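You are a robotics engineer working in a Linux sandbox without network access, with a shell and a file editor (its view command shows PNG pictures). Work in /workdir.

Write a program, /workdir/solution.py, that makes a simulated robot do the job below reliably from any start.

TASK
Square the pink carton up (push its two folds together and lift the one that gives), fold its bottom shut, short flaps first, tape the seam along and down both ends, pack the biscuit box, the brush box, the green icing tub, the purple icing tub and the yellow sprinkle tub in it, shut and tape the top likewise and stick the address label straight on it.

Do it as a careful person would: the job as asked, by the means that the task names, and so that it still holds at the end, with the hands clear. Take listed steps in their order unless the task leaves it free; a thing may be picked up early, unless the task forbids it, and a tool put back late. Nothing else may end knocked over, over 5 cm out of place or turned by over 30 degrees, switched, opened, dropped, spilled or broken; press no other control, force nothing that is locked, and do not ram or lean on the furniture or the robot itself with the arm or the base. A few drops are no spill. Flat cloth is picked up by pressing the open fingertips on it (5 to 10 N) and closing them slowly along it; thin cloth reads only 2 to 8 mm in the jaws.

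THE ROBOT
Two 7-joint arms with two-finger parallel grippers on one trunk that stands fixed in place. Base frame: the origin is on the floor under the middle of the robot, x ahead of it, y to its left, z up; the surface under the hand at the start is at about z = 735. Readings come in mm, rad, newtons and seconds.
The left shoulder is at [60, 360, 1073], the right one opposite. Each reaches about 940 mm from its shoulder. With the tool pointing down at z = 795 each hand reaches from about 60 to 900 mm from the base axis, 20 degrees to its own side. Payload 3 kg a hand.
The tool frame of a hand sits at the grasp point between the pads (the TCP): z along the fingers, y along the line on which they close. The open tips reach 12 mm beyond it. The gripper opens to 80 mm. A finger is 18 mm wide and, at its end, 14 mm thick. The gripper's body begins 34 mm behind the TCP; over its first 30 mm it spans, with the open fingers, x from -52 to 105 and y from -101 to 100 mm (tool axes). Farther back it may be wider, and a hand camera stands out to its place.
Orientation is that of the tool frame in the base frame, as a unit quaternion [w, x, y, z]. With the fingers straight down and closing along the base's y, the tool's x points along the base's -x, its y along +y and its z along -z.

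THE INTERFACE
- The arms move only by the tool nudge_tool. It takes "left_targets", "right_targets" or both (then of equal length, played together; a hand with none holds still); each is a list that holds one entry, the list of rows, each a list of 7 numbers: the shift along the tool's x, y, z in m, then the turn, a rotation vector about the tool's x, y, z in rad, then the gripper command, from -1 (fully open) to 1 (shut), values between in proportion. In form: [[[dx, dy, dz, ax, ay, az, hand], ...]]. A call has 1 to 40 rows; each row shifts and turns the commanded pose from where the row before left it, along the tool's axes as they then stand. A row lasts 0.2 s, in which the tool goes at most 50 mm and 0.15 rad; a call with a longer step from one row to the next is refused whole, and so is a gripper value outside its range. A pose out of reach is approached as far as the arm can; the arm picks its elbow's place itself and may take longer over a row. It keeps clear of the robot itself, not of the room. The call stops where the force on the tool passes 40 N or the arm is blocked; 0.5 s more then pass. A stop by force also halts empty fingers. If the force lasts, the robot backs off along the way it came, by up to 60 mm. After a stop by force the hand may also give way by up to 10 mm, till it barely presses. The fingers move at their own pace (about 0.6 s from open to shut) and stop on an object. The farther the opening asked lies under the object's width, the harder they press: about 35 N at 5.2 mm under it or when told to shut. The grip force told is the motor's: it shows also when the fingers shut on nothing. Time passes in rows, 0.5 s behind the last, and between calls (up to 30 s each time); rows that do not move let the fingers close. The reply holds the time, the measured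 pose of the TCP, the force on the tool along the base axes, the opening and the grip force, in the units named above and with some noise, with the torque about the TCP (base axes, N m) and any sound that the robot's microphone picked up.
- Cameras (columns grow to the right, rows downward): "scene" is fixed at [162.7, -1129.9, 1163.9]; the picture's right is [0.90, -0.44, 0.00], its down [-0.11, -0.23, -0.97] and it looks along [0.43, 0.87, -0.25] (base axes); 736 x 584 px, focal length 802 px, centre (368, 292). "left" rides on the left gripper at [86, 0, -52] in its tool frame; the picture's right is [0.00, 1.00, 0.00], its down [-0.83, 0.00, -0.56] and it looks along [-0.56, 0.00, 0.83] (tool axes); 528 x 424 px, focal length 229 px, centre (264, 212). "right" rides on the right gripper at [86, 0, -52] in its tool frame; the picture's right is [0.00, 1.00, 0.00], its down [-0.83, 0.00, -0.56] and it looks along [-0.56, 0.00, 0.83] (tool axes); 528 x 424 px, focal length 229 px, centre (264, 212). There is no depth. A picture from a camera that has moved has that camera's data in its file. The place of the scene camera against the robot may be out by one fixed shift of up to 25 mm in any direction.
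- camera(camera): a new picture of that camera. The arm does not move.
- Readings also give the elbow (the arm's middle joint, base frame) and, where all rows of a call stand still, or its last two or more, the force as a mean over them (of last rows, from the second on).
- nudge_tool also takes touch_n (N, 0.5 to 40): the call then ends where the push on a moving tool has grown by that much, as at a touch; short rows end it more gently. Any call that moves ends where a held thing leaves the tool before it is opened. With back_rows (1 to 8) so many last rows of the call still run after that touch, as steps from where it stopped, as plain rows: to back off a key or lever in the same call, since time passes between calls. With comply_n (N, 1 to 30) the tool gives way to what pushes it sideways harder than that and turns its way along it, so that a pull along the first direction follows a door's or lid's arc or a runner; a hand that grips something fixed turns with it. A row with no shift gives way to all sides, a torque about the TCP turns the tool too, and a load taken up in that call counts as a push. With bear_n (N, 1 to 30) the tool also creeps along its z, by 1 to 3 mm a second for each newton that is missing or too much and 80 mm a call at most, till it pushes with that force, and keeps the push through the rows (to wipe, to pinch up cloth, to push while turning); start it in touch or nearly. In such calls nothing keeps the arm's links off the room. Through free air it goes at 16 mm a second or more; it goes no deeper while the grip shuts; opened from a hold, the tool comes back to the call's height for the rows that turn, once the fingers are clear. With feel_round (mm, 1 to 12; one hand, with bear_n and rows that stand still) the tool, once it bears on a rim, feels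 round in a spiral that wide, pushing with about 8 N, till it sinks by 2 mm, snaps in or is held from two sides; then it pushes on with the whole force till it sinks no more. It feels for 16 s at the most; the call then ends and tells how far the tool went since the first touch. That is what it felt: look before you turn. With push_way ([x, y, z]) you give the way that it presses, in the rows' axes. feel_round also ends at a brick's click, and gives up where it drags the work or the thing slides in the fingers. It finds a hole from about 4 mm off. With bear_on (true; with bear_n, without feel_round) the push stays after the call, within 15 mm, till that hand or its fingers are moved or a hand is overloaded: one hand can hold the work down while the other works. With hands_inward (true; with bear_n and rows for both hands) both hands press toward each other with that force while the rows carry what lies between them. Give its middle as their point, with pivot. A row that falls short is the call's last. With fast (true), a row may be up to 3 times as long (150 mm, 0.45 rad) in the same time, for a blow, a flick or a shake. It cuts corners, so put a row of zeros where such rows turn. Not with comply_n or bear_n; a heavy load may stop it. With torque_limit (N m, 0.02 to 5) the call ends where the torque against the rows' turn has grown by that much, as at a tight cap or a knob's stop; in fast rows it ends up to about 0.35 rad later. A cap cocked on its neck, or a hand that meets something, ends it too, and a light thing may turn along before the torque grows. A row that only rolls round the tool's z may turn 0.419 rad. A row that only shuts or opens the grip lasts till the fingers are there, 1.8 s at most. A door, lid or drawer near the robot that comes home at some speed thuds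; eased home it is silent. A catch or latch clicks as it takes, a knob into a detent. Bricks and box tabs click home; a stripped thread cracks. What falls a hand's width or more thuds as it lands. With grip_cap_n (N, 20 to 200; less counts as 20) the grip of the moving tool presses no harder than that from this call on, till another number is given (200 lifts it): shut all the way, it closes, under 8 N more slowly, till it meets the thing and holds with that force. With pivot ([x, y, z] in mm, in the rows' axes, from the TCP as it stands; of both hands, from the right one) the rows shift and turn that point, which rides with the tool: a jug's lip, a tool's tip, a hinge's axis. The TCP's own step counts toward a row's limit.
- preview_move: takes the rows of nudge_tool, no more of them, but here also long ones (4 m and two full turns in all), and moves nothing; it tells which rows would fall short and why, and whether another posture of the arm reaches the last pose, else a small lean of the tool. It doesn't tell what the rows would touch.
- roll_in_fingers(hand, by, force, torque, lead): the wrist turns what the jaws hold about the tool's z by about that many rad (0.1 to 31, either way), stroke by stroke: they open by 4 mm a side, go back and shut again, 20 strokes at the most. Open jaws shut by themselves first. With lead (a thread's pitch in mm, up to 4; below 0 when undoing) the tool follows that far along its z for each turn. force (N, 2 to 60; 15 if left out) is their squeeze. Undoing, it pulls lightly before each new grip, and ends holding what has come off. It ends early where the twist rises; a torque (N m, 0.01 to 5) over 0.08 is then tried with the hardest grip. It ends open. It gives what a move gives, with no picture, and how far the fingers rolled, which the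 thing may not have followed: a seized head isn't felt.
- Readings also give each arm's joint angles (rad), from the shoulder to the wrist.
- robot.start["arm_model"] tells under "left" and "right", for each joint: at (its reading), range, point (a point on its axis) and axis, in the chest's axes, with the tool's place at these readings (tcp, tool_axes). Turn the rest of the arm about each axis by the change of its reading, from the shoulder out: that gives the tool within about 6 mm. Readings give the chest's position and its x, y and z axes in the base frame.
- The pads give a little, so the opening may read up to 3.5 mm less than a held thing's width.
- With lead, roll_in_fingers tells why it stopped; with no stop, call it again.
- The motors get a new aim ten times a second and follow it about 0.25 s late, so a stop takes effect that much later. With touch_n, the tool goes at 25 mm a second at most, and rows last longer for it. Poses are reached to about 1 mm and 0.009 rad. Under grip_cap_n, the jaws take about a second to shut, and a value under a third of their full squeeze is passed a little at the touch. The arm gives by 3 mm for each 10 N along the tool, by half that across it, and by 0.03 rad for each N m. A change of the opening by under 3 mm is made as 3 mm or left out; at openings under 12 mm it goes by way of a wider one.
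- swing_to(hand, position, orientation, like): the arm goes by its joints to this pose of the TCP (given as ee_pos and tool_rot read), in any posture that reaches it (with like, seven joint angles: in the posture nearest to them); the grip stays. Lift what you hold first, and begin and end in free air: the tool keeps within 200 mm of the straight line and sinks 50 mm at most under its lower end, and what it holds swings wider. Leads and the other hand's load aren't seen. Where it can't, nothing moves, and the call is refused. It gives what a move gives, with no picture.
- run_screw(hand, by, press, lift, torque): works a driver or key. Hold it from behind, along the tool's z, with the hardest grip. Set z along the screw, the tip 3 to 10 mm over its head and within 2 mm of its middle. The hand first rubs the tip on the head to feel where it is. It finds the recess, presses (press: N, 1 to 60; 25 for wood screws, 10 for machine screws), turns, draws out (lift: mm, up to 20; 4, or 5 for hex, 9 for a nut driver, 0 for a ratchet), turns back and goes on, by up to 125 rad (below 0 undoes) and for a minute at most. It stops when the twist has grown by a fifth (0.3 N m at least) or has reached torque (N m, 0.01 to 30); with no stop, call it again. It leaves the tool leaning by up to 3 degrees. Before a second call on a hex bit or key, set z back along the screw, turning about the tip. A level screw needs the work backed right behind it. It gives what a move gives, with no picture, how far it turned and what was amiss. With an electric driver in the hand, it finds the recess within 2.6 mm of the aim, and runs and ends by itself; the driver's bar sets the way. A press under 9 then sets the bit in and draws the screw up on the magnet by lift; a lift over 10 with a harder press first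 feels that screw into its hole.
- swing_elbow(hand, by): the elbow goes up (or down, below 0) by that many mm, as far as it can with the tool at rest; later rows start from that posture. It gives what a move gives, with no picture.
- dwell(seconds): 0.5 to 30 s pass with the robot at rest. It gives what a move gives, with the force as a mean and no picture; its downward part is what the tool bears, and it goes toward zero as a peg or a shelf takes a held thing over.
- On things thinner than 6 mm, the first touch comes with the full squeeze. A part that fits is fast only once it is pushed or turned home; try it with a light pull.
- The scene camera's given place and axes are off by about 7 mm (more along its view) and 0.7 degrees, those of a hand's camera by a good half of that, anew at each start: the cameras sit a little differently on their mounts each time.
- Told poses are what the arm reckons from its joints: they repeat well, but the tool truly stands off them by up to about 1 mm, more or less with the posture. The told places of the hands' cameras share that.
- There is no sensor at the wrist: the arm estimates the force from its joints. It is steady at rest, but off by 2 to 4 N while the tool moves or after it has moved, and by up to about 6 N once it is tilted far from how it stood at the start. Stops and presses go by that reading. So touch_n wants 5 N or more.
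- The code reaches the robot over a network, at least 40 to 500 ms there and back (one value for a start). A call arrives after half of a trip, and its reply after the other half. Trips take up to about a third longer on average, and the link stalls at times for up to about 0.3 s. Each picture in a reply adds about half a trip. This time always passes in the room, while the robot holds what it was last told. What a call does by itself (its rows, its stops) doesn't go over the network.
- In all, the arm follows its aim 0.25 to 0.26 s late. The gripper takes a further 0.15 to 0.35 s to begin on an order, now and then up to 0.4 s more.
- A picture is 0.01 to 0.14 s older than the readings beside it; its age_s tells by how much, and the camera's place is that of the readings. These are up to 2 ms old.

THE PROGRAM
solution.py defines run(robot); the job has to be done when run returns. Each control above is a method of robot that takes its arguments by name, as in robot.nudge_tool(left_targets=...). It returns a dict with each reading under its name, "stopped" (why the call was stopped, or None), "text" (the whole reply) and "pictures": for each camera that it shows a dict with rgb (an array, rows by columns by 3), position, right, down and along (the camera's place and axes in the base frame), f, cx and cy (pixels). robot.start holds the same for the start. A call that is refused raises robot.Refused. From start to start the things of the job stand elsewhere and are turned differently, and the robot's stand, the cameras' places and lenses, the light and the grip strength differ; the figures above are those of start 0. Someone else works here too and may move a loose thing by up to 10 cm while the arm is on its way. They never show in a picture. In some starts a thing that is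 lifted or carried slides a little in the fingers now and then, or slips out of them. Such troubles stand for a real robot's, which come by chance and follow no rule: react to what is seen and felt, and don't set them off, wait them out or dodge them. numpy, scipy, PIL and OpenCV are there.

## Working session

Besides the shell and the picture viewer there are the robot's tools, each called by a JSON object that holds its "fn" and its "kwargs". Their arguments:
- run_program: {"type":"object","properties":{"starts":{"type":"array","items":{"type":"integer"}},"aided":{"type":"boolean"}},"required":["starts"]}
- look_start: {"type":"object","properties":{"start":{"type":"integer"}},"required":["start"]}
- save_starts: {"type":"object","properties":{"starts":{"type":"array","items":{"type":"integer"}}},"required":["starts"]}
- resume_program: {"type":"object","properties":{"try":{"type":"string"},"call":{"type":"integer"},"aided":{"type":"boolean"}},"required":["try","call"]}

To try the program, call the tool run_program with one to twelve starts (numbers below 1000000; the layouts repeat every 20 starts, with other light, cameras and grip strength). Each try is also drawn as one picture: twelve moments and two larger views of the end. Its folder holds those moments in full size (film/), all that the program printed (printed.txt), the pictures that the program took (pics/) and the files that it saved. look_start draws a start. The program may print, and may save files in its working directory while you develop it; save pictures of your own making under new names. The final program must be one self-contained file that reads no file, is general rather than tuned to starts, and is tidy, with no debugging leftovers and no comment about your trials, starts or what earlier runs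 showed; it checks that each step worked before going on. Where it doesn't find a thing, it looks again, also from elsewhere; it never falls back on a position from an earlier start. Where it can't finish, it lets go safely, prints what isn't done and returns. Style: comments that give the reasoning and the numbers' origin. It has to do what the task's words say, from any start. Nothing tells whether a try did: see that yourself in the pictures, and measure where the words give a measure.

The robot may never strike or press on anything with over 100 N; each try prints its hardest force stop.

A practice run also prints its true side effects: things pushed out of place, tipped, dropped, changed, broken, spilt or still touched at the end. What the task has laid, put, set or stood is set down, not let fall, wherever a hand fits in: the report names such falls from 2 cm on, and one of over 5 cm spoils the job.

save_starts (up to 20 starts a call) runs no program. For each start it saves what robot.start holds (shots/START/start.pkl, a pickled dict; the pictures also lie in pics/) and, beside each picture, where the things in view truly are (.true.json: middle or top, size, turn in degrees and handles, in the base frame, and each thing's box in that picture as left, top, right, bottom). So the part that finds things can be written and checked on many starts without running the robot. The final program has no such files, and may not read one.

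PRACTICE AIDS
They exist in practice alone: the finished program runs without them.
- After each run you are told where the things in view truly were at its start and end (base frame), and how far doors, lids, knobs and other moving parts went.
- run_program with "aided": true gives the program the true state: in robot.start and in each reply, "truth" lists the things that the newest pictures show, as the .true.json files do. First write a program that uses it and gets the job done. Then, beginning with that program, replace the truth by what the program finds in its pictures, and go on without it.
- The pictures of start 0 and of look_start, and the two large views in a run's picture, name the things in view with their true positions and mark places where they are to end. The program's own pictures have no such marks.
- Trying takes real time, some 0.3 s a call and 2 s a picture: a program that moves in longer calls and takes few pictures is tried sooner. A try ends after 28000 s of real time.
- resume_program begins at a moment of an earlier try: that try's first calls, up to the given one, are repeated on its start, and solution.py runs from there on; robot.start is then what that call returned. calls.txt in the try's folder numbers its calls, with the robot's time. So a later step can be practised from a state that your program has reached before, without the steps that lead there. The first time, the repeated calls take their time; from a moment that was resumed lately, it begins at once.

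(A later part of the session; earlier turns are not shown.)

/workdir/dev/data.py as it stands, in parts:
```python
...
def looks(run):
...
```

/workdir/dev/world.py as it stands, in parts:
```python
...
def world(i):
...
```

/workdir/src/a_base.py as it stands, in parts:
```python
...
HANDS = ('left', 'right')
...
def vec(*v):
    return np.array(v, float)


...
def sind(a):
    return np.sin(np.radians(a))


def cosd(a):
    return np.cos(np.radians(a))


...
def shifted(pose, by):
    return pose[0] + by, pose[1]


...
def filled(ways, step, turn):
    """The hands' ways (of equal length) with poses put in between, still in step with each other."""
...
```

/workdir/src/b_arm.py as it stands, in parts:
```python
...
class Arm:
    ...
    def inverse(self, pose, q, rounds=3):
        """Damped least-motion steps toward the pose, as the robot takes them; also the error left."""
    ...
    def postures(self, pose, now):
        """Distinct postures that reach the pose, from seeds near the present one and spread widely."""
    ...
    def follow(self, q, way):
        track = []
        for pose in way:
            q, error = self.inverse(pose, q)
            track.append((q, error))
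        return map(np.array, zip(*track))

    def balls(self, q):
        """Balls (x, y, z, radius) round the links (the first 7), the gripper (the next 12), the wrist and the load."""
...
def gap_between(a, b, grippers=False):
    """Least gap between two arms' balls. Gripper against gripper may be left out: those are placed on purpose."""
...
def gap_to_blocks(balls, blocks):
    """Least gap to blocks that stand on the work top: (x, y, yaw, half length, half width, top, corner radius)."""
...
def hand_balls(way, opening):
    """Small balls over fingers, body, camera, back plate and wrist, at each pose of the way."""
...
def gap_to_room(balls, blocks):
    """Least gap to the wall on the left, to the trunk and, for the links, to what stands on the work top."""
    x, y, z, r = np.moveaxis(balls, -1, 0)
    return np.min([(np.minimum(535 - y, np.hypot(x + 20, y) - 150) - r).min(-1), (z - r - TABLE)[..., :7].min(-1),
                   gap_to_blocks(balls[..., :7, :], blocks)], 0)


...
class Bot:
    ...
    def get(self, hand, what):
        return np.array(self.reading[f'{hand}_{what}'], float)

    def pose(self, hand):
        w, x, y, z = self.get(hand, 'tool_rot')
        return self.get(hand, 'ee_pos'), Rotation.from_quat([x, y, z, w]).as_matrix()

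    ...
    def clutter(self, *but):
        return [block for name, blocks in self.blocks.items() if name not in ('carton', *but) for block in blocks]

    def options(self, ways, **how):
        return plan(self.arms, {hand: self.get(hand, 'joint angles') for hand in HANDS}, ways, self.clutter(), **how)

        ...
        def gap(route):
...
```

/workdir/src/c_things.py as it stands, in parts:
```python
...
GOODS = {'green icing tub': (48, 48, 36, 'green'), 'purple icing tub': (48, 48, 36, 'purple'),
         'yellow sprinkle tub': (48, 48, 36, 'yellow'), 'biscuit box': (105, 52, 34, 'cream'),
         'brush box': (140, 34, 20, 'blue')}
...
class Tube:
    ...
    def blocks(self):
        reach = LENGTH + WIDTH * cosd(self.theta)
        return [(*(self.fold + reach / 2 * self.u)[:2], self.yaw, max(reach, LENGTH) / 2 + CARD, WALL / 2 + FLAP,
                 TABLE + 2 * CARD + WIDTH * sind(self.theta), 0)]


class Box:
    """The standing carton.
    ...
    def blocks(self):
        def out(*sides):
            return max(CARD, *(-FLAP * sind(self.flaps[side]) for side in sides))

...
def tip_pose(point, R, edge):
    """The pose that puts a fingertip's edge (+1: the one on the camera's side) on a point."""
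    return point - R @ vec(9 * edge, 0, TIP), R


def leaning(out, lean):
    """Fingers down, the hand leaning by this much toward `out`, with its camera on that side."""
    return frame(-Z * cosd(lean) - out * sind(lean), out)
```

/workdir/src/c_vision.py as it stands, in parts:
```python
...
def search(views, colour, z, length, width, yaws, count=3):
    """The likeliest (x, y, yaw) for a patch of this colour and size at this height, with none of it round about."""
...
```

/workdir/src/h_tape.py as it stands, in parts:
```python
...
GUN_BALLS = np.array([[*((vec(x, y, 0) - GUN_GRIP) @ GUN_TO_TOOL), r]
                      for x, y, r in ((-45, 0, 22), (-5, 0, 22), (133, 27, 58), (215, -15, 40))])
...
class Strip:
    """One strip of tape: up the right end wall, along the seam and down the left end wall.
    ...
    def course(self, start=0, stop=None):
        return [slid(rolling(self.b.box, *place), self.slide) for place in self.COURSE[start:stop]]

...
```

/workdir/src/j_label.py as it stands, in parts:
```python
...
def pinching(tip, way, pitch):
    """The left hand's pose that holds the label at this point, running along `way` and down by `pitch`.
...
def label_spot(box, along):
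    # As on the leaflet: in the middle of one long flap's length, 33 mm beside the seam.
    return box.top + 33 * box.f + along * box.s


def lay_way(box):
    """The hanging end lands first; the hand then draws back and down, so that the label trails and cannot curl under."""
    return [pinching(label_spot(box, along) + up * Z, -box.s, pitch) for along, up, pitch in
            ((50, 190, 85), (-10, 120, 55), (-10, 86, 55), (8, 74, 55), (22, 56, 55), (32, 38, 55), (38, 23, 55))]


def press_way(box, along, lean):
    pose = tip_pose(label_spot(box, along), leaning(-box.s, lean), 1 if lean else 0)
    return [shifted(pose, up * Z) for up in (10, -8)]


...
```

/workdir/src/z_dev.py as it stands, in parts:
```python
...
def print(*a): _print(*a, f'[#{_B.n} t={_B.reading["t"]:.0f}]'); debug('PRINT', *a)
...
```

```bash
cd /workdir && grep -c "refused" runs/074_*/log.txt | tr '\n' ' '; echo; grep -h "leant\|thud\|crack\|blocked" runs/074_*/log.txt | sort | uniq -c | cut -c1-150; for d in runs/074_*; do echo $d $(grep -A1 "ready score -" $d/log.txt | grep -o "score -[0-9.]*\|ready<[a-z_]*" | tr '\n' ' '); done; grep -h "inside" runs/074_*/log.txt | awk '{$1="";print}' | sort | cut -c1-80 | awk '{printf "%s | ", $0; if (NR%2==0) print ""}' | sed 's/ inside//g; s/ icing//g; s/ sprinkle//g; s/ True//g'
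```

```text
runs/074_start1/log.txt:12 runs/074_start11/log.txt:52 runs/074_start15/log.txt:2 runs/074_start18/log.txt:13 runs/074_start19/log.txt:5 runs/074_start2/log.txt:3 runs/074_start3/log.txt:6 runs/074_start5/log.txt:5 runs/074_start6/log.txt:6 runs/074_start9/log.txt:8 
      1    >> stopped in row 11 (left hand): the arm was blocked (forearm on something outside); the commanded pose is now the measured one
      1    >> stopped in row 2 (left hand): the arm was blocked (hand on something outside); the commanded pose is now the measured one
      1    >> stopped in row 5 (left hand): the arm was blocked (forearm on something outside); the commanded pose is now the measured one
      1    >> the left forearm leant on something, up to 17 N
      1    >> the left forearm leant on something, up to 30 N
      1    >> the left forearm leant on something, up to 43 N
      1 PRINT While sticking the label on: stopped in row 11 (left hand): the arm was blocked (forearm on something outside); the commanded pose is no
      1 PRINT While sticking the label on: stopped in row 5 (left hand): the arm was blocked (forearm on something outside); the commanded pose is now
runs/074_start1 score -0.29 ready<down_left_wall score -0.36 ready<down_left_wall
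runs/074_start11 score -0.04 ready<down_left_wall
runs/074_start15 score -0.05 ready<down_left_wall score -0.05 ready<down_left_wall
runs/074_start18 score -0.44 ready<down_left_wall score -0.34 ready<down_left_wall
runs/074_start19 score -0.06 ready<down_left_wall score -0.12 ready<down_left_wall
runs/074_start2 score -0.05 ready<down_left_wall score -0.04 ready<down_left_wall
runs/074_start3 score -0.16 ready<down_left_wall score -0.04 ready<down_left_wall
runs/074_start5 score -0.08 ready<down_left_wall score -0.01 ready<fetch score -0.04 ready<down_left_wall
runs/074_start6 score -0.04 ready<down_left_wall score -0.05 ready<down_left_wall
runs/074_start9 score -0.05 ready<down_left_wall score -0.41 ready<down_left_wall
 biscuit box [ -0. -0. 795.] tilt 1 |  biscuit box [ -1. -0. 795.] tilt 0 | 
 biscuit box [ -1. -1. 795.] tilt 0 |  biscuit box [ -6. 2. 795.] tilt 2 | 
 biscuit box [ 0. -1. 795.] tilt 0 |  biscuit box [ 0. 0. 795.] tilt 1 | 
 biscuit box [ 0. 1. 795.] tilt 0 |  biscuit box [ 1. 0. 795.] tilt 0 | 
 biscuit box [ 2. 1. 795.] tilt 0 |  brush box [ -0. 1. 822.] tilt 0 | 
 brush box [ -1. 1. 822.] tilt 0 |  brush box [ -1. 2. 822.] tilt 1 | 
 brush box [ 0. -1. 822.] tilt 0 |  brush box [ 0. 1. 822.] tilt 0 | 
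 brush box [ 0. 1. 822.] tilt 1 |  brush box [ 0. 2. 822.] tilt 0 | 
 brush box [ 1. 1. 822.] tilt 0 |  brush box [ 1. 2. 821.] tilt 2 | 
 green tub [-23. 34. 760.] tilt 9 |  green tub [-23. 36. 759.] tilt 7 | 
 green tub [-23. 37. 759.] tilt 7 |  green tub [-23. 38. 760.] tilt 9 | 
 green tub [-24. 39. 760.] tilt 10 |  green tub [-26. 35. 760.] tilt 10 | 
 green tub [-26. 35. 760.] tilt 9 |  green tub [-27. 37. 760.] tilt 10 | 
 green tub [-31. 38. 760.] tilt 0 |  purple tub [-23. -35. 759.] tilt 8 | 
 purple tub [-25. -36. 759.] tilt 8 |  purple tub [-26. -35. 760.] tilt 9 | 
 purple tub [-26. -36. 760.] tilt 9 |  purple tub [-26. -37. 760.] tilt 9 | 
 purple tub [-27. -36. 760.] tilt 10 |  purple tub [-27. -38. 760.] tilt 10 | 
 purple tub [-31. -35. 760.] tilt 0 |  purple tub [-32. -36. 760.] tilt 0 | 
 yellow tub False [ 33. 0. 760.] tilt 0 |  yellow tub [ 22. -0. 759.] tilt 8 | 
 yellow tub [ 22. 2. 759.] tilt 7 |  yellow tub [ 23. -4. 759.] tilt 8 | 
 yellow tub [ 23. 2. 759.] tilt 8 |  yellow tub [ 23. 2. 759.] tilt 8 | 
 yellow tub [ 25. -1. 760.] tilt 9 |  yellow tub [ 25. 2. 759.] tilt 8 | 
 yellow tub [ 26. -3. 760.] tilt 8 |  yellow tub [ 33. 0. 760.] tilt 0 | 
```

```bash
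cd /workdir && grep -B4 -A1 "up to 17 N\|hand on something" runs/074_*/log.txt | cut -c9-190; cat > dev/w4.py <<'EOF'
exec(open('/workdir/dev/world.py').read())
for run in sorted(glob.glob('/workdir/runs/074_*')):
    i=int(run.split('start')[1]); b=world(i)
    for l in map(json.loads,open(run+'/looks.jsonl')):
        if l['step'].startswith('stick') and l['cams']==['scene','right']:
            b.reading.update(l['reading']); q=b.get('left','joint angles'); arm=b.arms['left']; p,R=b.pose('left')
            c=p-33*X-50*Y; b.box=Box(c[0],c[1],89,True,0,[90]*4)
            way=filled({'left':[(p,R),*lay_way(b.box),pinching(label_spot(b.box, 65) + 40 * Z, -b.box.s, 55)]},10,0.05)['left']
            tr,er=arm.follow(q[None],way); B=arm.balls(tr[-1,0])
            print(i,np.round(q,2).tolist(),'elbow',b.get('left','elbow').round(),'->',np.round(tr[-1,0],1),B[1].round(),B[4].round(),B[5].round(),B[6].round(), round(gap_to_room(B,[])))
EOF
python3 dev/w4.py
```

```text
_start15/log.txt-   >> the left forearm leant on something, up to 43 N
_start15/log.txt-   >> stopped in row 5 (left hand): the arm was blocked (forearm on something outside); the commanded pose is now the measured one
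_start15/log.txt-PRINT While sticking the label on: stopped in row 5 (left hand): the arm was blocked (forearm on something outside); the commanded pose is now the measured one.
_start15/log.txt-#584 1125s withdraw< L[469  36 880] F[-2 -2 -5] w9.0
_start15/log.txt:   >> the left forearm leant on something, up to 17 N
_start15/log.txt:   >> stopped in row 2 (left hand): the arm was blocked (hand on something outside); the commanded pose is now the measured one
_start15/log.txt-#585 1127s withdraw< R[475 -34 935] F[-1  2 -2] w36.0
1 [0.01, -0.12, 0.65, 2.43, -0.7, 0.34, -1.87] elbow [  88.  310. 1395.] -> [-0.4  0.4  0.9  2.3 -2.8  0.3  0.1] [ 249.  367. 1339.   70.] [ 420.  274. 1122.   36.] [ 456.  219. 1037.   50.] [ 445.  150. 1077.   55.] 75
15 [0.07, -0.24, 0.59, 2.56, -0.58, 0.29, -1.95] elbow [  47.  315. 1396.] -> [-0.8  0.6  1.3  2.5 -2.6  0.4 -0.2] [ 259.  456. 1314.   70.] [ 381.  330. 1084.   36.] [ 404.  262. 1004.   50.] [ 419.  204. 1058.   55.] 9
18 [0.11, -0.16, 0.62, 2.45, -0.7, 0.38, -1.78] elbow [  71.  310. 1396.] -> [-0.3  0.4  0.9  2.4 -2.8  0.3  0.2] [ 230.  347. 1352.   70.] [ 398.  252. 1133.   36.] [ 432.  200. 1045.   50.] [ 415.  130. 1081.   55.] 87
19 [0.15, -0.22, 0.5, 2.55, -0.65, 0.28, -1.93] elbow [  55.  321. 1397.] -> [-0.5  0.4  1.1  2.4 -2.9  0.3  0.3] [ 227.  376. 1353.   70.] [ 401.  289. 1134.   36.] [ 436.  236. 1046.   50.] [ 419.  166. 1082.   55.] 70
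2 [0.1, -0.21, 0.52, 2.53, -0.62, 0.28, -1.96] elbow [  61.  319. 1397.] -> [-0.6  0.4  1.1  2.4 -2.9  0.3  0.2] [ 237.  390. 1346.   70.] [ 411.  302. 1126.   36.] [ 447.  248. 1041.   50.] [ 434.  179. 1079.   55.] 63
3 [-0.51, -0.09, 1.07, 2.38, -0.62, 0.29, -2.0] elbow [ 105.  302. 1391.] -> [-0.7  0.7  1.1  2.3 -2.6  0.3 -0.3] [ 285.  446. 1294.   70.] [ 433.  332. 1074.   36.] [469. 266. 997.  50.] [ 489.  212. 1053.   55.] 19
5 [-0.6, -0.04, 1.19, 2.35, -0.73, 0.31, -1.92] elbow [ 118.  307. 1390.] -> [-0.6  0.7  1.1  2.2 -2.6  0.3 -0.3] [ 290.  434. 1293.   70.] [ 431.  313. 1073.   36.] [465. 246. 996.  50.] [ 485.  192. 1052.   55.] 31
6 [-0.19, -0.07, 0.94, 2.35, -0.74, 0.41, -1.76] elbow [  98.  299. 1392.] -> [-0.4  0.5  1.   2.3 -2.6  0.3 -0. ] [ 263.  363. 1329.   70.] [ 403.  248. 1105.   36.] [ 431.  187. 1021.   50.] [ 433.  123. 1068.   55.] 74
9 [-0.24, -0.18, 0.96, 2.44, -0.58, 0.33, -1.91] elbow [  67.  292. 1392.] -> [-0.6  0.6  1.2  2.4 -2.6  0.4 -0.2] [ 275.  415. 1313.   70.] [ 391.  284. 1086.   36.] [ 413.  216. 1006.   50.] [ 426.  157. 1058.   55.] 42
```

```bash
cd /workdir && cat > dev/w5.py <<'EOF'
exec(open('/workdir/dev/world.py').read())
b=world(15); arm=b.arms['left']; now=vec(0.07, -0.24, 0.59, 2.56, -0.58, 0.29, -1.95)
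for c in ((441,-10),(516,-6),(575,-30)):
    b.box=Box(*c,89,True,0,[90]*4)
    way=filled({'left':[*lay_way(b.box),pinching(label_spot(b.box, 65) + 40 * Z, -b.box.s, 55),shifted(pinching(label_spot(b.box, 65) + 40 * Z, -b.box.s, 55),150*Z+100*b.box.s)]},15,0.05)['left']
    Q=arm.postures(way[0],now); tr,er=arm.follow(Q,way); B=arm.balls(tr)
    room=np.minimum(tr-arm.limits[:,0],arm.limits[:,1]-tr).min((0,2)); gap=gap_to_room(B,[]).min(0)
    print(c)
    for k in sorted(range(len(Q)),key=lambda k:B[0,k,1,1]):
        if room[k]>0.1 and gap[k]>30: print(' ',np.round(Q[k],1),np.round(tr[-13,k],1),'elbow',B[0,k,1,:3].round(),B[-13,k,1,:3].round(),'room %.2f gap %.0f minq6 %.2f'%(room[k],gap[k],np.abs(tr[:,k,5]).min()))
EOF
python3 dev/w5.py | awk 'NR%2==1 || /^\(/' | cut -c1-190
```

```text
(441, -10)
(516, -6)
(575, -30)
  [-0.2  0.2  0.7  2.1 -0.9  0.4 -1.8] [-0.4  0.7  0.8  2.  -2.6  0.1 -0.3] elbow [ 184.  325. 1373.] [ 302.  394. 1290.] room 0.27 gap 60 minq6 0.00
  [-0.5  0.3  1.1  2.1 -1.1  0.5 -1.7] [-0.5  0.8  1.   2.  -2.4  0.2 -0.6] elbow [ 207.  358. 1364.] [ 310.  430. 1271.] room 0.29 gap 34 minq6 0.01
```

```bash
cd /workdir && cat > dev/w5.py <<'EOF'
exec(open('/workdir/dev/world.py').read())
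b=world(15); arm=b.arms['left']; now=vec(0.07, -0.24, 0.59, 2.56, -0.58, 0.29, -1.95)
def lay(box,pitch,end=65):
    return [pinching(label_spot(box, along) + up * Z, -box.s, pitch) for along, up in ((-10, 120), (-10, 86), (8, 74), (22, 56), (32, 38), (38, 23),(end,40))]
rng=np.random.default_rng(1)
for c in ((441,-10),(516,-6)):
  for pitch in (45,55,65,75,85):
    b.box=Box(*c,89,True,0,[90]*4)
    way=filled({'left':lay(b.box,pitch)},15,0.05)['left']
    q=rng.uniform([-1.5,-1,-1.5,1.2,-2.8,-0.55,-3.6],[1.5,1.2,1.5,2.9,2.8,1.5,2],(400,7)); q,e=arm.inverse(way[0],q,60); Q=q[e<3e-3]
    tr,er=arm.follow(Q,way); B=arm.balls(tr)
    room=np.minimum(tr-arm.limits[:,0],arm.limits[:,1]-tr).min((0,2)); gap=gap_to_room(B,[]).min(0); sc=np.minimum(room,gap/200)
    print(c,pitch); seen=[]
    for k in np.argsort(-sc):
        if sc[k]>0.05 and all(abs(Q[k,4]-o)>1.0 for o in seen): seen.append(Q[k,4]); print(' ',np.round(Q[k],1),np.round(tr[-1,k,4:],1),'elbow',B[0,k,1,:3].round(),B[-1,k,1,1].round(),'room %.2f gap %.0f'%(room[k],gap[k]))
EOF
python3 dev/w5.py | cut -c1-190
```

```text
(441, -10) 45
  [-1.5 -0.1  2.3  2.3  2.8  0.2  1.5] [2.7 0.5 1.5] elbow [ 115.  262. 1380.] 241.0 room 0.07 gap 30
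(441, -10) 55
  [-0.5  0.3  1.2  2.3 -2.4  0.2 -0.1] [-2.7  0.3 -0. ] elbow [ 199.  354. 1369.] 418.0 room 0.12 gap 44
  [-1.4 -0.2  2.3  2.2  2.8  0.   1.5] [2.7 0.3 1.4] elbow [ 109.  238. 1372.] 226.0 room 0.08 gap 17
(441, -10) 65
  [-0.3  0.2  0.9  2.3 -1.9  0.1 -0.6] [-2.5  0.3 -0.2] elbow [ 172.  325. 1378.] 365.0 room 0.40 gap 79
(441, -10) 75
  [ 0.6  0.1  0.1  2.4 -1.4  0.2 -1.1] [-2.2  0.1 -0.4] elbow [ 141.  298. 1383.] 291.0 room 0.64 gap 117
(441, -10) 85
  [ 0.4  0.1  0.3  2.4 -1.1  0.4 -1.4] [-1.7  0.3 -0.9] elbow [ 137.  296. 1384.] 297.0 room 0.59 gap 115
(516, -6) 45
  [ 1.3  0.2 -0.6  2.2  2.5  0.3  1.8] [2.5 0.5 1.6] elbow [ 146.  235. 1362.] 225.0 room 0.27 gap 56
(516, -6) 55
  [ 1.1  0.3 -0.3  2.1  2.4  0.   1.7] [2.6 0.3 1.5] elbow [ 159.  232. 1357.] 227.0 room 0.24 gap 62
  [-0.3  0.4  0.9  2.1 -2.3  0.1 -0.4] [-2.7  0.2 -0.2] elbow [ 245.  358. 1342.] 425.0 room 0.18 gap 40
(516, -6) 65
  [-0.1  0.3  0.6  2.2 -1.7  0.1 -0.9] [-2.4  0.2 -0.4] elbow [ 217.  324. 1357.] 363.0 room 0.44 gap 83
  [ 0.9  0.3 -0.1  1.9  2.5 -0.2  1.5] [2.6 0.1 1.5] elbow [ 176.  224. 1347.] 210.0 room 0.23 gap 50
  [ 1.   0.2 -0.3  2.4  0.2 -0.2 -2.5] [-0.1 -0.5 -2.4] elbow [ 159.  245. 1362.] 255.0 room 0.07 gap 83
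(516, -6) 75
  [ 0.4  0.2  0.1  2.2 -1.2  0.1 -1.3] [-2.1  0.1 -0.6] elbow [ 185.  289. 1366.] 290.0 room 0.64 gap 128
  [ 1.   0.4 -0.3  1.8  2.7 -0.4  1.3] [ 2.6 -0.1  1.3] elbow [ 180.  199. 1330.] 191.0 room 0.20 gap 39
  [ 1.5  0.3 -0.9  2.4 -0.2 -0.  -2.1] [-0.3 -0.3 -2.1] elbow [ 129.  221. 1360.] 205.0 room 0.24 gap 37
  [ 1.4  0.5 -0.9  1.8 -2.5 -0.4  0.3] [-2.6 -0.1  0.1] elbow [ 154.  168. 1320.] 231.0 room 0.19 gap 22
(516, -6) 85
  [ 0.4  0.2  0.2  2.2 -1.1  0.4 -1.5] [-1.6  0.2 -1.1] elbow [ 179.  285. 1368.] 286.0 room 0.76 gap 127
```

```bash
cd /workdir && cat > dev/w6.py <<'EOF'
exec(open('/workdir/dev/world.py').read())
b=world(15); b.box=box=Box(500,0,90,True,0,[90]*4)
for tip,pitch in (((38,23),55),((34,23),68),((34,23),64)):
    L=hand_balls([pinching(label_spot(box,tip[0])+tip[1]*Z,-box.s,pitch)],0)
    print(pitch,[round(gap_between(L,hand_balls(press_way(box,a,lean)[:1],36),True)) for a,lean in ((-25,35),(-45,35),(-25,45),(-30,40))], (L[:,2]-L[:,3]).min()-box.top[2])
for run in sorted(glob.glob('/workdir/runs/074_*')):
    i=int(run.split('start')[1]); b=world(i); first=True
    log=open(run+'/log.txt').read()
    for l in map(json.loads,open(run+'/looks.jsonl')):
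        if l['kind']=='down_left_wall':
            first=not first
            if not first: continue
            b.reading.update(l['reading']); m=re.search(rf"#{l['n']} carton \[(.*?)\]",log); x=list(map(float,m[1].split())); b.box=box=Box(*x[:3],'top' in l['step'],0,[90]*4)
            st=Strip(b); out=[]
            bear=b.pose('left'); up=shifted(bear,110*Z+40*box.f); R=st.course(8,13)
            ways=filled({'left':[bear]*5+[up],'right':R+R[-1:]},20,0.08); B={}
            for h in HANDS:
                arm=b.arms[h]; arm.load=GUN_BALLS if h=='right' else arm.load; tr,er=arm.follow(b.get(h,'joint angles')[None],ways[h]); B[h]=arm.balls(tr[:,0])
                room=np.minimum(tr-arm.limits[:,0],arm.limits[:,1]-tr)[:,0]; out.append(f"{h[0]} {np.round(tr[0,0],1)} room {room.min():.2f} j{room.min(0).argmin()+1}")
            a,c=B['left'][:,:,None],B['right'][:,None]; g=np.linalg.norm(a[...,:3]-c[...,:3],axis=-1)-a[...,3]-c[...,3]; g[:,7:19,7:19]=999
            k=np.unravel_index(g.argmin(),g.shape); print(i,box.rim.round().astype(int),*out,'gap',round(g.min()),f'at {k[0]}/{len(g)} L{k[1]} R{k[2]}', 'before lift', round(g[:-7].min()))
EOF
python3 dev/w6.py | cut -c1-200
```

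```text
55 [12, 22, 20, 18] -8.906682043718206
68 [-7, -2, -2, -1] 13.765060684230207
64 [-4, 5, 3, 2] 6.716808423826933
1 [462 -43 912] l [ 0.1  0.5  0.6  1.8 -0.   1.  -2. ] room 1.18 j2 r [ 1.2  0.6  0.1  1.7 -1.6  1.5 -2.2] room 0.93 j2 gap -4 at 14/25 L9 R25 before lift -4
1 [468 -36 839] l [ 0.1  0.7  0.6  1.8 -0.1  1.  -2.1] room 1.02 j2 r [ 1.3  0.9 -0.1  1.4 -1.5  1.5 -2.2] room 0.65 j2 gap -7 at 14/25 L9 R25 before lift -7
11 [575 -43 912] l [ 0.4  0.8  0.2  1.3  0.1  1.3 -2.2] room 0.63 j4 r [ 0.9  0.8  0.3  1.5 -1.8  1.5 -2.3] room 0.78 j2 gap -18 at 24/25 L1 R6 before lift -7
15 [439 -27 912] l [ 0.1  0.5  0.6  1.9  0.   1.  -2.1] room 1.15 j4 r [ 0.9  0.8  0.6  1.6 -1.8  1.8 -2.2] room 0.79 j2 gap -3 at 14/25 L9 R25 before lift -3
15 [440 -11 839] l [ 0.   0.6  0.7  1.9 -0.1  0.9 -2.1] room 1.10 j2 r [ 1.   1.   0.5  1.4 -1.8  1.8 -2.2] room 0.53 j2 gap -5 at 14/25 L9 R25 before lift -5
18 [444 -71 912] l [ 0.2  0.5  0.6  1.8  0.   1.  -2. ] room 1.18 j2 r [ 1.3  0.6 -0.1  1.8 -1.5  1.5 -2.1] room 0.91 j4 gap -4 at 14/25 L9 R25 before lift -4
18 [442 -50 839] l [ 0.1  0.7  0.7  1.8 -0.2  0.9 -2. ] room 1.02 j2 r [ 1.2  0.8  0.   1.6 -1.5  1.5 -2.1] room 0.75 j2 gap -4 at 14/25 L9 R25 before lift -4
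19 [444 -13 912] l [ 0.2  0.4  0.5  1.9  0.1  1.  -2.2] room 1.11 j4 r [ 0.9  0.8  0.5  1.5 -1.8  1.7 -2.2] room 0.77 j2 gap -4 at 14/25 L9 R25 before lift -4
19 [442 -13 839] l [ 0.1  0.6  0.6  1.9 -0.1  0.9 -2.2] room 1.12 j2 r [ 1.1  1.   0.3  1.3 -1.7  1.7 -2.2] room 0.56 j2 gap -5 at 14/25 L9 R25 before lift -5
2 [452   6 912] l [ 0.1  0.4  0.6  1.9  0.1  1.  -2.2] room 1.10 j4 r [ 0.9  0.9  0.6  1.5 -1.9  1.8 -2.3] room 0.70 j2 gap -3 at 14/25 L9 R25 before lift -3
2 [454  -4 839] l [ 0.1  0.6  0.6  1.9 -0.1  0.9 -2.2] room 1.10 j2 r [ 1.   1.   0.5  1.3 -1.8  1.8 -2.2] room 0.50 j2 gap -6 at 14/25 L9 R25 before lift -6
3 [489 -16 912] l [ 0.2  0.5  0.4  1.7  0.1  1.1 -2.2] room 1.20 j2 r [ 1.1  0.8  0.1  1.5 -1.6  1.5 -2.2] room 0.80 j2 gap -4 at 14/25 L9 R25 before lift -4
3 [513  -8 839] l [ 0.2  0.7  0.4  1.7  0.   1.  -2.3] room 1.03 j2 r [ 0.9  1.   0.4  1.3 -1.8  1.7 -2.2] room 0.49 j2 gap -5 at 14/25 L9 R25 before lift -5
5 [509 -49 912] l [ 0.3  0.6  0.4  1.6  0.1  1.1 -2.1] room 1.08 j2 r [ 1.1  0.7  0.1  1.6 -1.6  1.4 -2.2] room 0.89 j2 gap -3 at 14/25 L9 R25 before lift -3
5 [510 -25 839] l [ 0.2  0.8  0.5  1.6 -0.1  1.1 -2.2] room 0.96 j2 r [ 0.9  1.   0.4  1.3 -1.9  1.7 -2.2] room 0.51 j2 gap -3 at 14/25 L9 R25 before lift -3
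6 [440 -83 912] l [ 0.3  0.5  0.5  1.8  0.1  1.1 -2. ] room 1.18 j2 r [ 1.1  0.5  0.3  1.9 -1.7  1.6 -2.1] room 0.85 j4 gap -2 at 14/25 L9 R25 before lift -2
6 [451 -77 839] l [ 0.3  0.7  0.5  1.7 -0.   1.  -2.1] room 1.01 j2 r [ 1.1  0.8  0.2  1.7 -1.6  1.6 -2.1] room 0.77 j2 gap -1 at 14/25 L9 R25 before lift -1
9 [441 -97 912] l [ 0.4  0.6  0.4  1.7  0.1  1.1 -2. ] room 1.17 j2 r [ 1.1  0.5  0.2  1.9 -1.6  1.6 -2.1] room 0.84 j4 gap -5 at 14/25 L9 R25 before lift -5
9 [448 -54 839] l [ 0.1  0.7  0.7  1.8 -0.2  1.  -2. ] room 0.98 j2 r [ 1.3  0.8 -0.1  1.6 -1.5  1.5 -2.1] room 0.72 j2 gap -5 at 14/25 L9 R25 before lift -5
```

```bash
cd /workdir && cat > dev/w7.py <<'EOF'
exec(open('/workdir/dev/world.py').read())
for run in ('074_start18','074_start11','074_start1'):
    run='/workdir/runs/'+run
    i=int(run.split('start')[1]); b=world(i); first=False
    log=open(run+'/log.txt').read()
    for l in map(json.loads,open(run+'/looks.jsonl')):
        if l['kind']=='down_left_wall':
            first=not first
            if not first: continue
            b.reading.update(l['reading']); m=re.search(rf"#{l['n']} carton \[(.*?)\]",log); x=list(map(float,m[1].split())); b.box=box=Box(*x[:3],'top' in l['step'],0,[90]*4)
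            st=Strip(b); b.arms['right'].load=GUN_BALLS
            bearing = tip_pose(box.top + 62 * box.f - 10 * box.s - 10 * Z, leaning(box.f * cosd(20) + box.s * sind(20), 20), 1)
            way = [shifted(bearing, 110 * Z + 40 * box.f), shifted(bearing, 25 * Z), bearing]
            W={'left': way + [bearing] * 4, 'right': st.course(8, 9) * 3 + st.course(9, 13)}
            sc,q=b.options(W,stay=('right',))[0]; ways=filled(W,40,0.15); B={}; out=[]
            for h in HANDS:
                arm=b.arms[h]; tr,er=arm.follow(q[h][None],ways[h]); B[h]=arm.balls(tr[:,0])
                room=np.minimum(tr-arm.limits[:,0],arm.limits[:,1]-tr)[:,0]; out.append(f"{h[0]} room {room.min():.2f} err {er.max():.3f} gap {gap_to_room(B[h],b.clutter()).min():.0f} elbow {B[h][:,1,2].min():.0f}")
            a,c=B['left'][:,:,None],B['right'][:,None]; g=np.linalg.norm(a[...,:3]-c[...,:3],axis=-1)-a[...,3]-c[...,3]; g[:,7:19,7:19]=999; g[:,7:19,23:]=999
            k=np.unravel_index(g.argmin(),g.shape); print(i,box.rim.round().astype(int),round(sc,2),*out,'gap',round(g.min()),f'at {k[0]}/{len(g)} L{k[1]} R{k[2]}')
EOF
python3 dev/w7.py | cut -c1-200
```

```text
18 [442 -71 912] -0.44 l room 1.17 err 0.000 gap 127 elbow 1304 r room 0.91 err 0.002 gap -44 elbow 1255 gap 54 at 12/15 L6 R25
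18 [442 -49 839] -0.34 l room 1.01 err 0.000 gap 114 elbow 1269 r room 0.74 err 0.001 gap -34 elbow 1179 gap 54 at 12/15 L6 R25
11 [573 -41 912] -0.04 l room 0.71 err 0.001 gap 155 elbow 1208 r room 0.79 err 0.001 gap 41 elbow 1197 gap 16 at 0/15 L1 R6
1 [463 -41 912] -0.28 l room 1.17 err 0.000 gap 119 elbow 1306 r room 0.93 err 0.001 gap -28 elbow 1234 gap 55 at 12/15 L6 R25
1 [470 -32 839] -0.34 l room 1.00 err 0.000 gap 121 elbow 1265 r room 0.64 err 0.001 gap -34 elbow 1145 gap 56 at 12/15 L6 R25
```

```bash
cd /workdir && cat > dev/w6.py <<'EOF'
exec(open('/workdir/dev/world.py').read())
b=world(15); b.box=box=Box(500,0,90,True,0,[90]*4)
for tip,pitch in (((38,23),55),((36,23),62),((35,23),65),((34,23),68)):
    L=hand_balls([pinching(label_spot(box,tip[0])+tip[1]*Z,-box.s,pitch)],0)
    print(pitch,[(a,lean,round(gap_between(L,hand_balls(press_way(box,a,lean)[:1],36),True))) for a,lean in ((-25,35),(-45,35),(-25,45),(-30,45),(-30,50),(-30,55),(-45,50))], round(gap_to_blocks(L,box.blocks())))
print([(a,lean,round(gap_to_blocks(hand_balls([shifted(press_way(box,a,lean)[0],-13*Z)],36)[6:],box.blocks()))) for a in (-25,-30,-45) for lean in (35,45,50,55)])
EOF
python3 dev/w6.py
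```

```text
55 [(-25, 35, 12), (-45, 35, 22), (-25, 45, 20), (-30, 45, 23), (-30, 50, 27), (-30, 55, 33), (-45, 50, 39)] 9
62 [(-25, 35, 1), (-45, 35, 9), (-25, 45, 6), (-30, 45, 9), (-30, 50, 16), (-30, 55, 23), (-45, 50, 29)] 15
65 [(-25, 35, -4), (-45, 35, 3), (-25, 45, 2), (-30, 45, 4), (-30, 50, 9), (-30, 55, 16), (-45, 50, 22)] 18
68 [(-25, 35, -7), (-45, 35, -2), (-25, 45, -2), (-30, 45, -2), (-30, 50, 3), (-30, 55, 10), (-45, 50, 16)] 18
[(-25, 35, 8), (-25, 45, 7), (-25, 50, 6), (-25, 55, 4), (-30, 35, 12), (-30, 45, 12), (-30, 50, 11), (-30, 55, 9), (-45, 35, 27), (-45, 45, 25), (-45, 50, 21), (-45, 55, 17)]
```

```bash
cd /workdir && for d in runs/074_*; do echo ${d#runs/074_} $(grep "held tape" $d/log.txt | sed 's/.*gun //; s/ [0-9]\.[0-9]*\/[0-9]*//g; s/  */ /g' | tr '\n' '|'); done; grep -h BAD runs/074_*/log.txt | cut -c1-170 | head -20
```

```text
start1 [-3. -1.7 -0.2] true [-1.5 -0.1 -0.4]|[ 1.3 -3.2 0.6] true [-0.8 -0.3 0.1]|[-3.3 -1.2 0.2] true [-3.4 0.4 0.2]|[ 0.3 -2.3 0.2] true [-1.2 0.1 0.1]|
start11 [0. 0. 0.] true [-5.4 -0.3 2. ]|
start15 [-2.9 -0.3 0.6] true [-1.1 -0.1 -0.2]|[-0.5 0.3 -0. ] true [-0.7 -0. 0. ]|[-1.6 -0.2 0.4] true [-1.1 -0.2 0.2]|[ 1. 0.2 -0.5] true [ 0.5 -0.3 -1.3]|
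start18 [0. 0. 0.] true [ 0.4 0. -0.4]|[ 2.7 -0.1 0.3] true [ 1. 0.2 -0.1]|[0. 0. 0.] true [ 0.8 -0.5 -0.8]|[ 2.1 -0.6 -0. ] true [ 0.5 0.1 -0.1]|
start19 [-4.7 1.1 0.1] true [-2.9 -0. 1.4]|[-1.1 1.9 -0.9] true [-2.4 -0.9 1.9]|[-5.3 0.4 0.2] true [-3.7 -0.8 1.1]|[-1.7 0.1 -1.5] true [-3.2 -0.9 2.1]|
start2 [-1.8 -0.9 0.4] true [-0.3 -0.1 0.6]|[ 0.8 0.2 -1.2] true [1.2 0.1 0.4]|[-3.2 -1.4 0.1] true [-1.3 -0.4 -0. ]|[ 1.7 0.4 -1. ] true [2.5 0. 0.5]|
start3 [-2.9 0. -0.1] true [-1.5 0.8 0.4]|[ 2.8 -1.1 -0.4] true [ 1.5 -0.2 0.9]|[-1.8 -1.1 -0.1] true [-0.3 -0.2 -0.2]|[ 3.2 -1.8 -0.6] true [ 1.8 -0.6 1.1]|
start5 [-0.2 -1.9 -0. ] true [ 1.4 -0.2 -0.4]|[ 4.3 -1.7 -0.2] true [ 3. 0.2 -0.7]|[-0.8 -1.4 0.3] true [ 0.3 0.3 -0.4]|[ 2.9 -0.9 -0.1] true [-0.5 -0.2 -0.4]|
start6 [0. 0. 0.] true [-0.2 0.1 0.7]|[ 3.6 -0. 0.1] true [-0.3 -1.2 -0.1]|[0. 0. 0.] true [ 1.9 -1.3 0.3]|[ 5.8 -0.5 -0.1] true [ 2.6 0.1 -0.7]|
start9 [-1.9 -1.3 -0.5] true [-0. 0.1 1.8]|[ 0.8 -3.6 -0. ] true [-0.8 -0.5 -0.2]|[ 0.6 -2. 0.4] true [ 1.2 -0.5 0.1]|[ 2.7 -3.2 -0.1] true [ 0.8 0. -0.5]|
   #110 find tape gun [ 435. -305.   13.] 0.81/128 err [ 3.5 -1.3  0.1] BAD
   #454 find tape gun [ 436. -307.   12.] 0.78/124 err [ 3.9 -1.9  0.4] BAD
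   #493 carton [468. -38.  88.   1.  92.  92.  90.  90.] 0.80/129 err [-0.6 -4.   0.8  0. ] true [94. 96. 90. 91.] BAD
   #561 find label [572. 344. -18.] 1.00/52 err [-3.1 -1.   0.1] BAD
   #563 find label [571. 344. -18.] 1.00/64 err [-3.6 -0.8  0.1] BAD
   #56 find tape gun [ 547. -421.    8.] 0.79/209 err [ 0.5 -7.   1.5] BAD
   #101 carton [575. -44.  91.  -0.   1.   5.   2.  -2.] 0.80/292 0.86/307 err [ 3.2  0.3 -0.4  0.4] true [-0.  0.  0.  0.] BAD
   #150 find tape gun [ 550. -415.    6.] 0.73/112 0.73/112 0.73/112 0.09/9 err [ 3.1 -0.6 -0.1] BAD
   #181 carton [574. -46.  94.  -2.  92.  92.  90.  90.] 0.70/125 0.70/125 0.70/125 err [ 0.3 -3.3  0.7  0.6] true [92. 91. 90. 90.] BAD
   #248 find green icing tub [662.  71.  -2.] 0.00/0 0.90/28 err [  9.4 -18.6  -0. ] BAD
   #499 carton [441. -12.  87.  -0.  92.  92.  90.  90.] 0.79/145 err [-0.4 -3.  -0.8 -1.6] true [94. 94. 90. 90.] BAD
   #352 carton [440. -70.  90.   2. -72. -71. -73. -73.] 0.75/350 err [ 0.2  3.1 -0.  -0.2] true [-71. -71. -70. -72.] BAD
   #434 carton [443. -55.  88.   2.  92.  92.  90.  90.] 0.61/74 0.65/83 0.65/83 err [ 1.5 -6.1 -0.6  0.3] true [93. 94. 90. 90.] BAD
   #116 find tape gun [ 480. -307.   16.] 0.77/116 err [ 3.9 -1.7 -0.3] BAD
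   #273 find purple icing tub [399. 288.  -1.] 0.95/41 err [ 0.   3.6 -0. ] BAD
   #314 carton [441. -57.  89.   1. -72. -75. -71. -72.] 0.84/363 err [ 0.8  3.  -0.3 -0.5] true [-71. -72. -70. -72.] BAD
   #422 find tape gun [ 486. -307.   16.] 0.79/119 err [ 4.5 -1.1 -0.1] BAD
   #458 carton [444. -10.  86.   1.  92.  92.  90.  90.] 0.81/105 err [ 1.2  3.  -0.6 -0.5] true [94. 94. 90. 90.] BAD
   #477 carton [444. -10.  87.   1.  92.  92.  90.  90.] 0.88/196 err [ 1.4  3.1 -0.3 -0.4] true [94. 94. 90. 90.] BAD
   #277 find yellow sprinkle tub [410. 414.  -1.] 0.66/25 0.66/25 err [3.1 0.1 0. ] BAD
```

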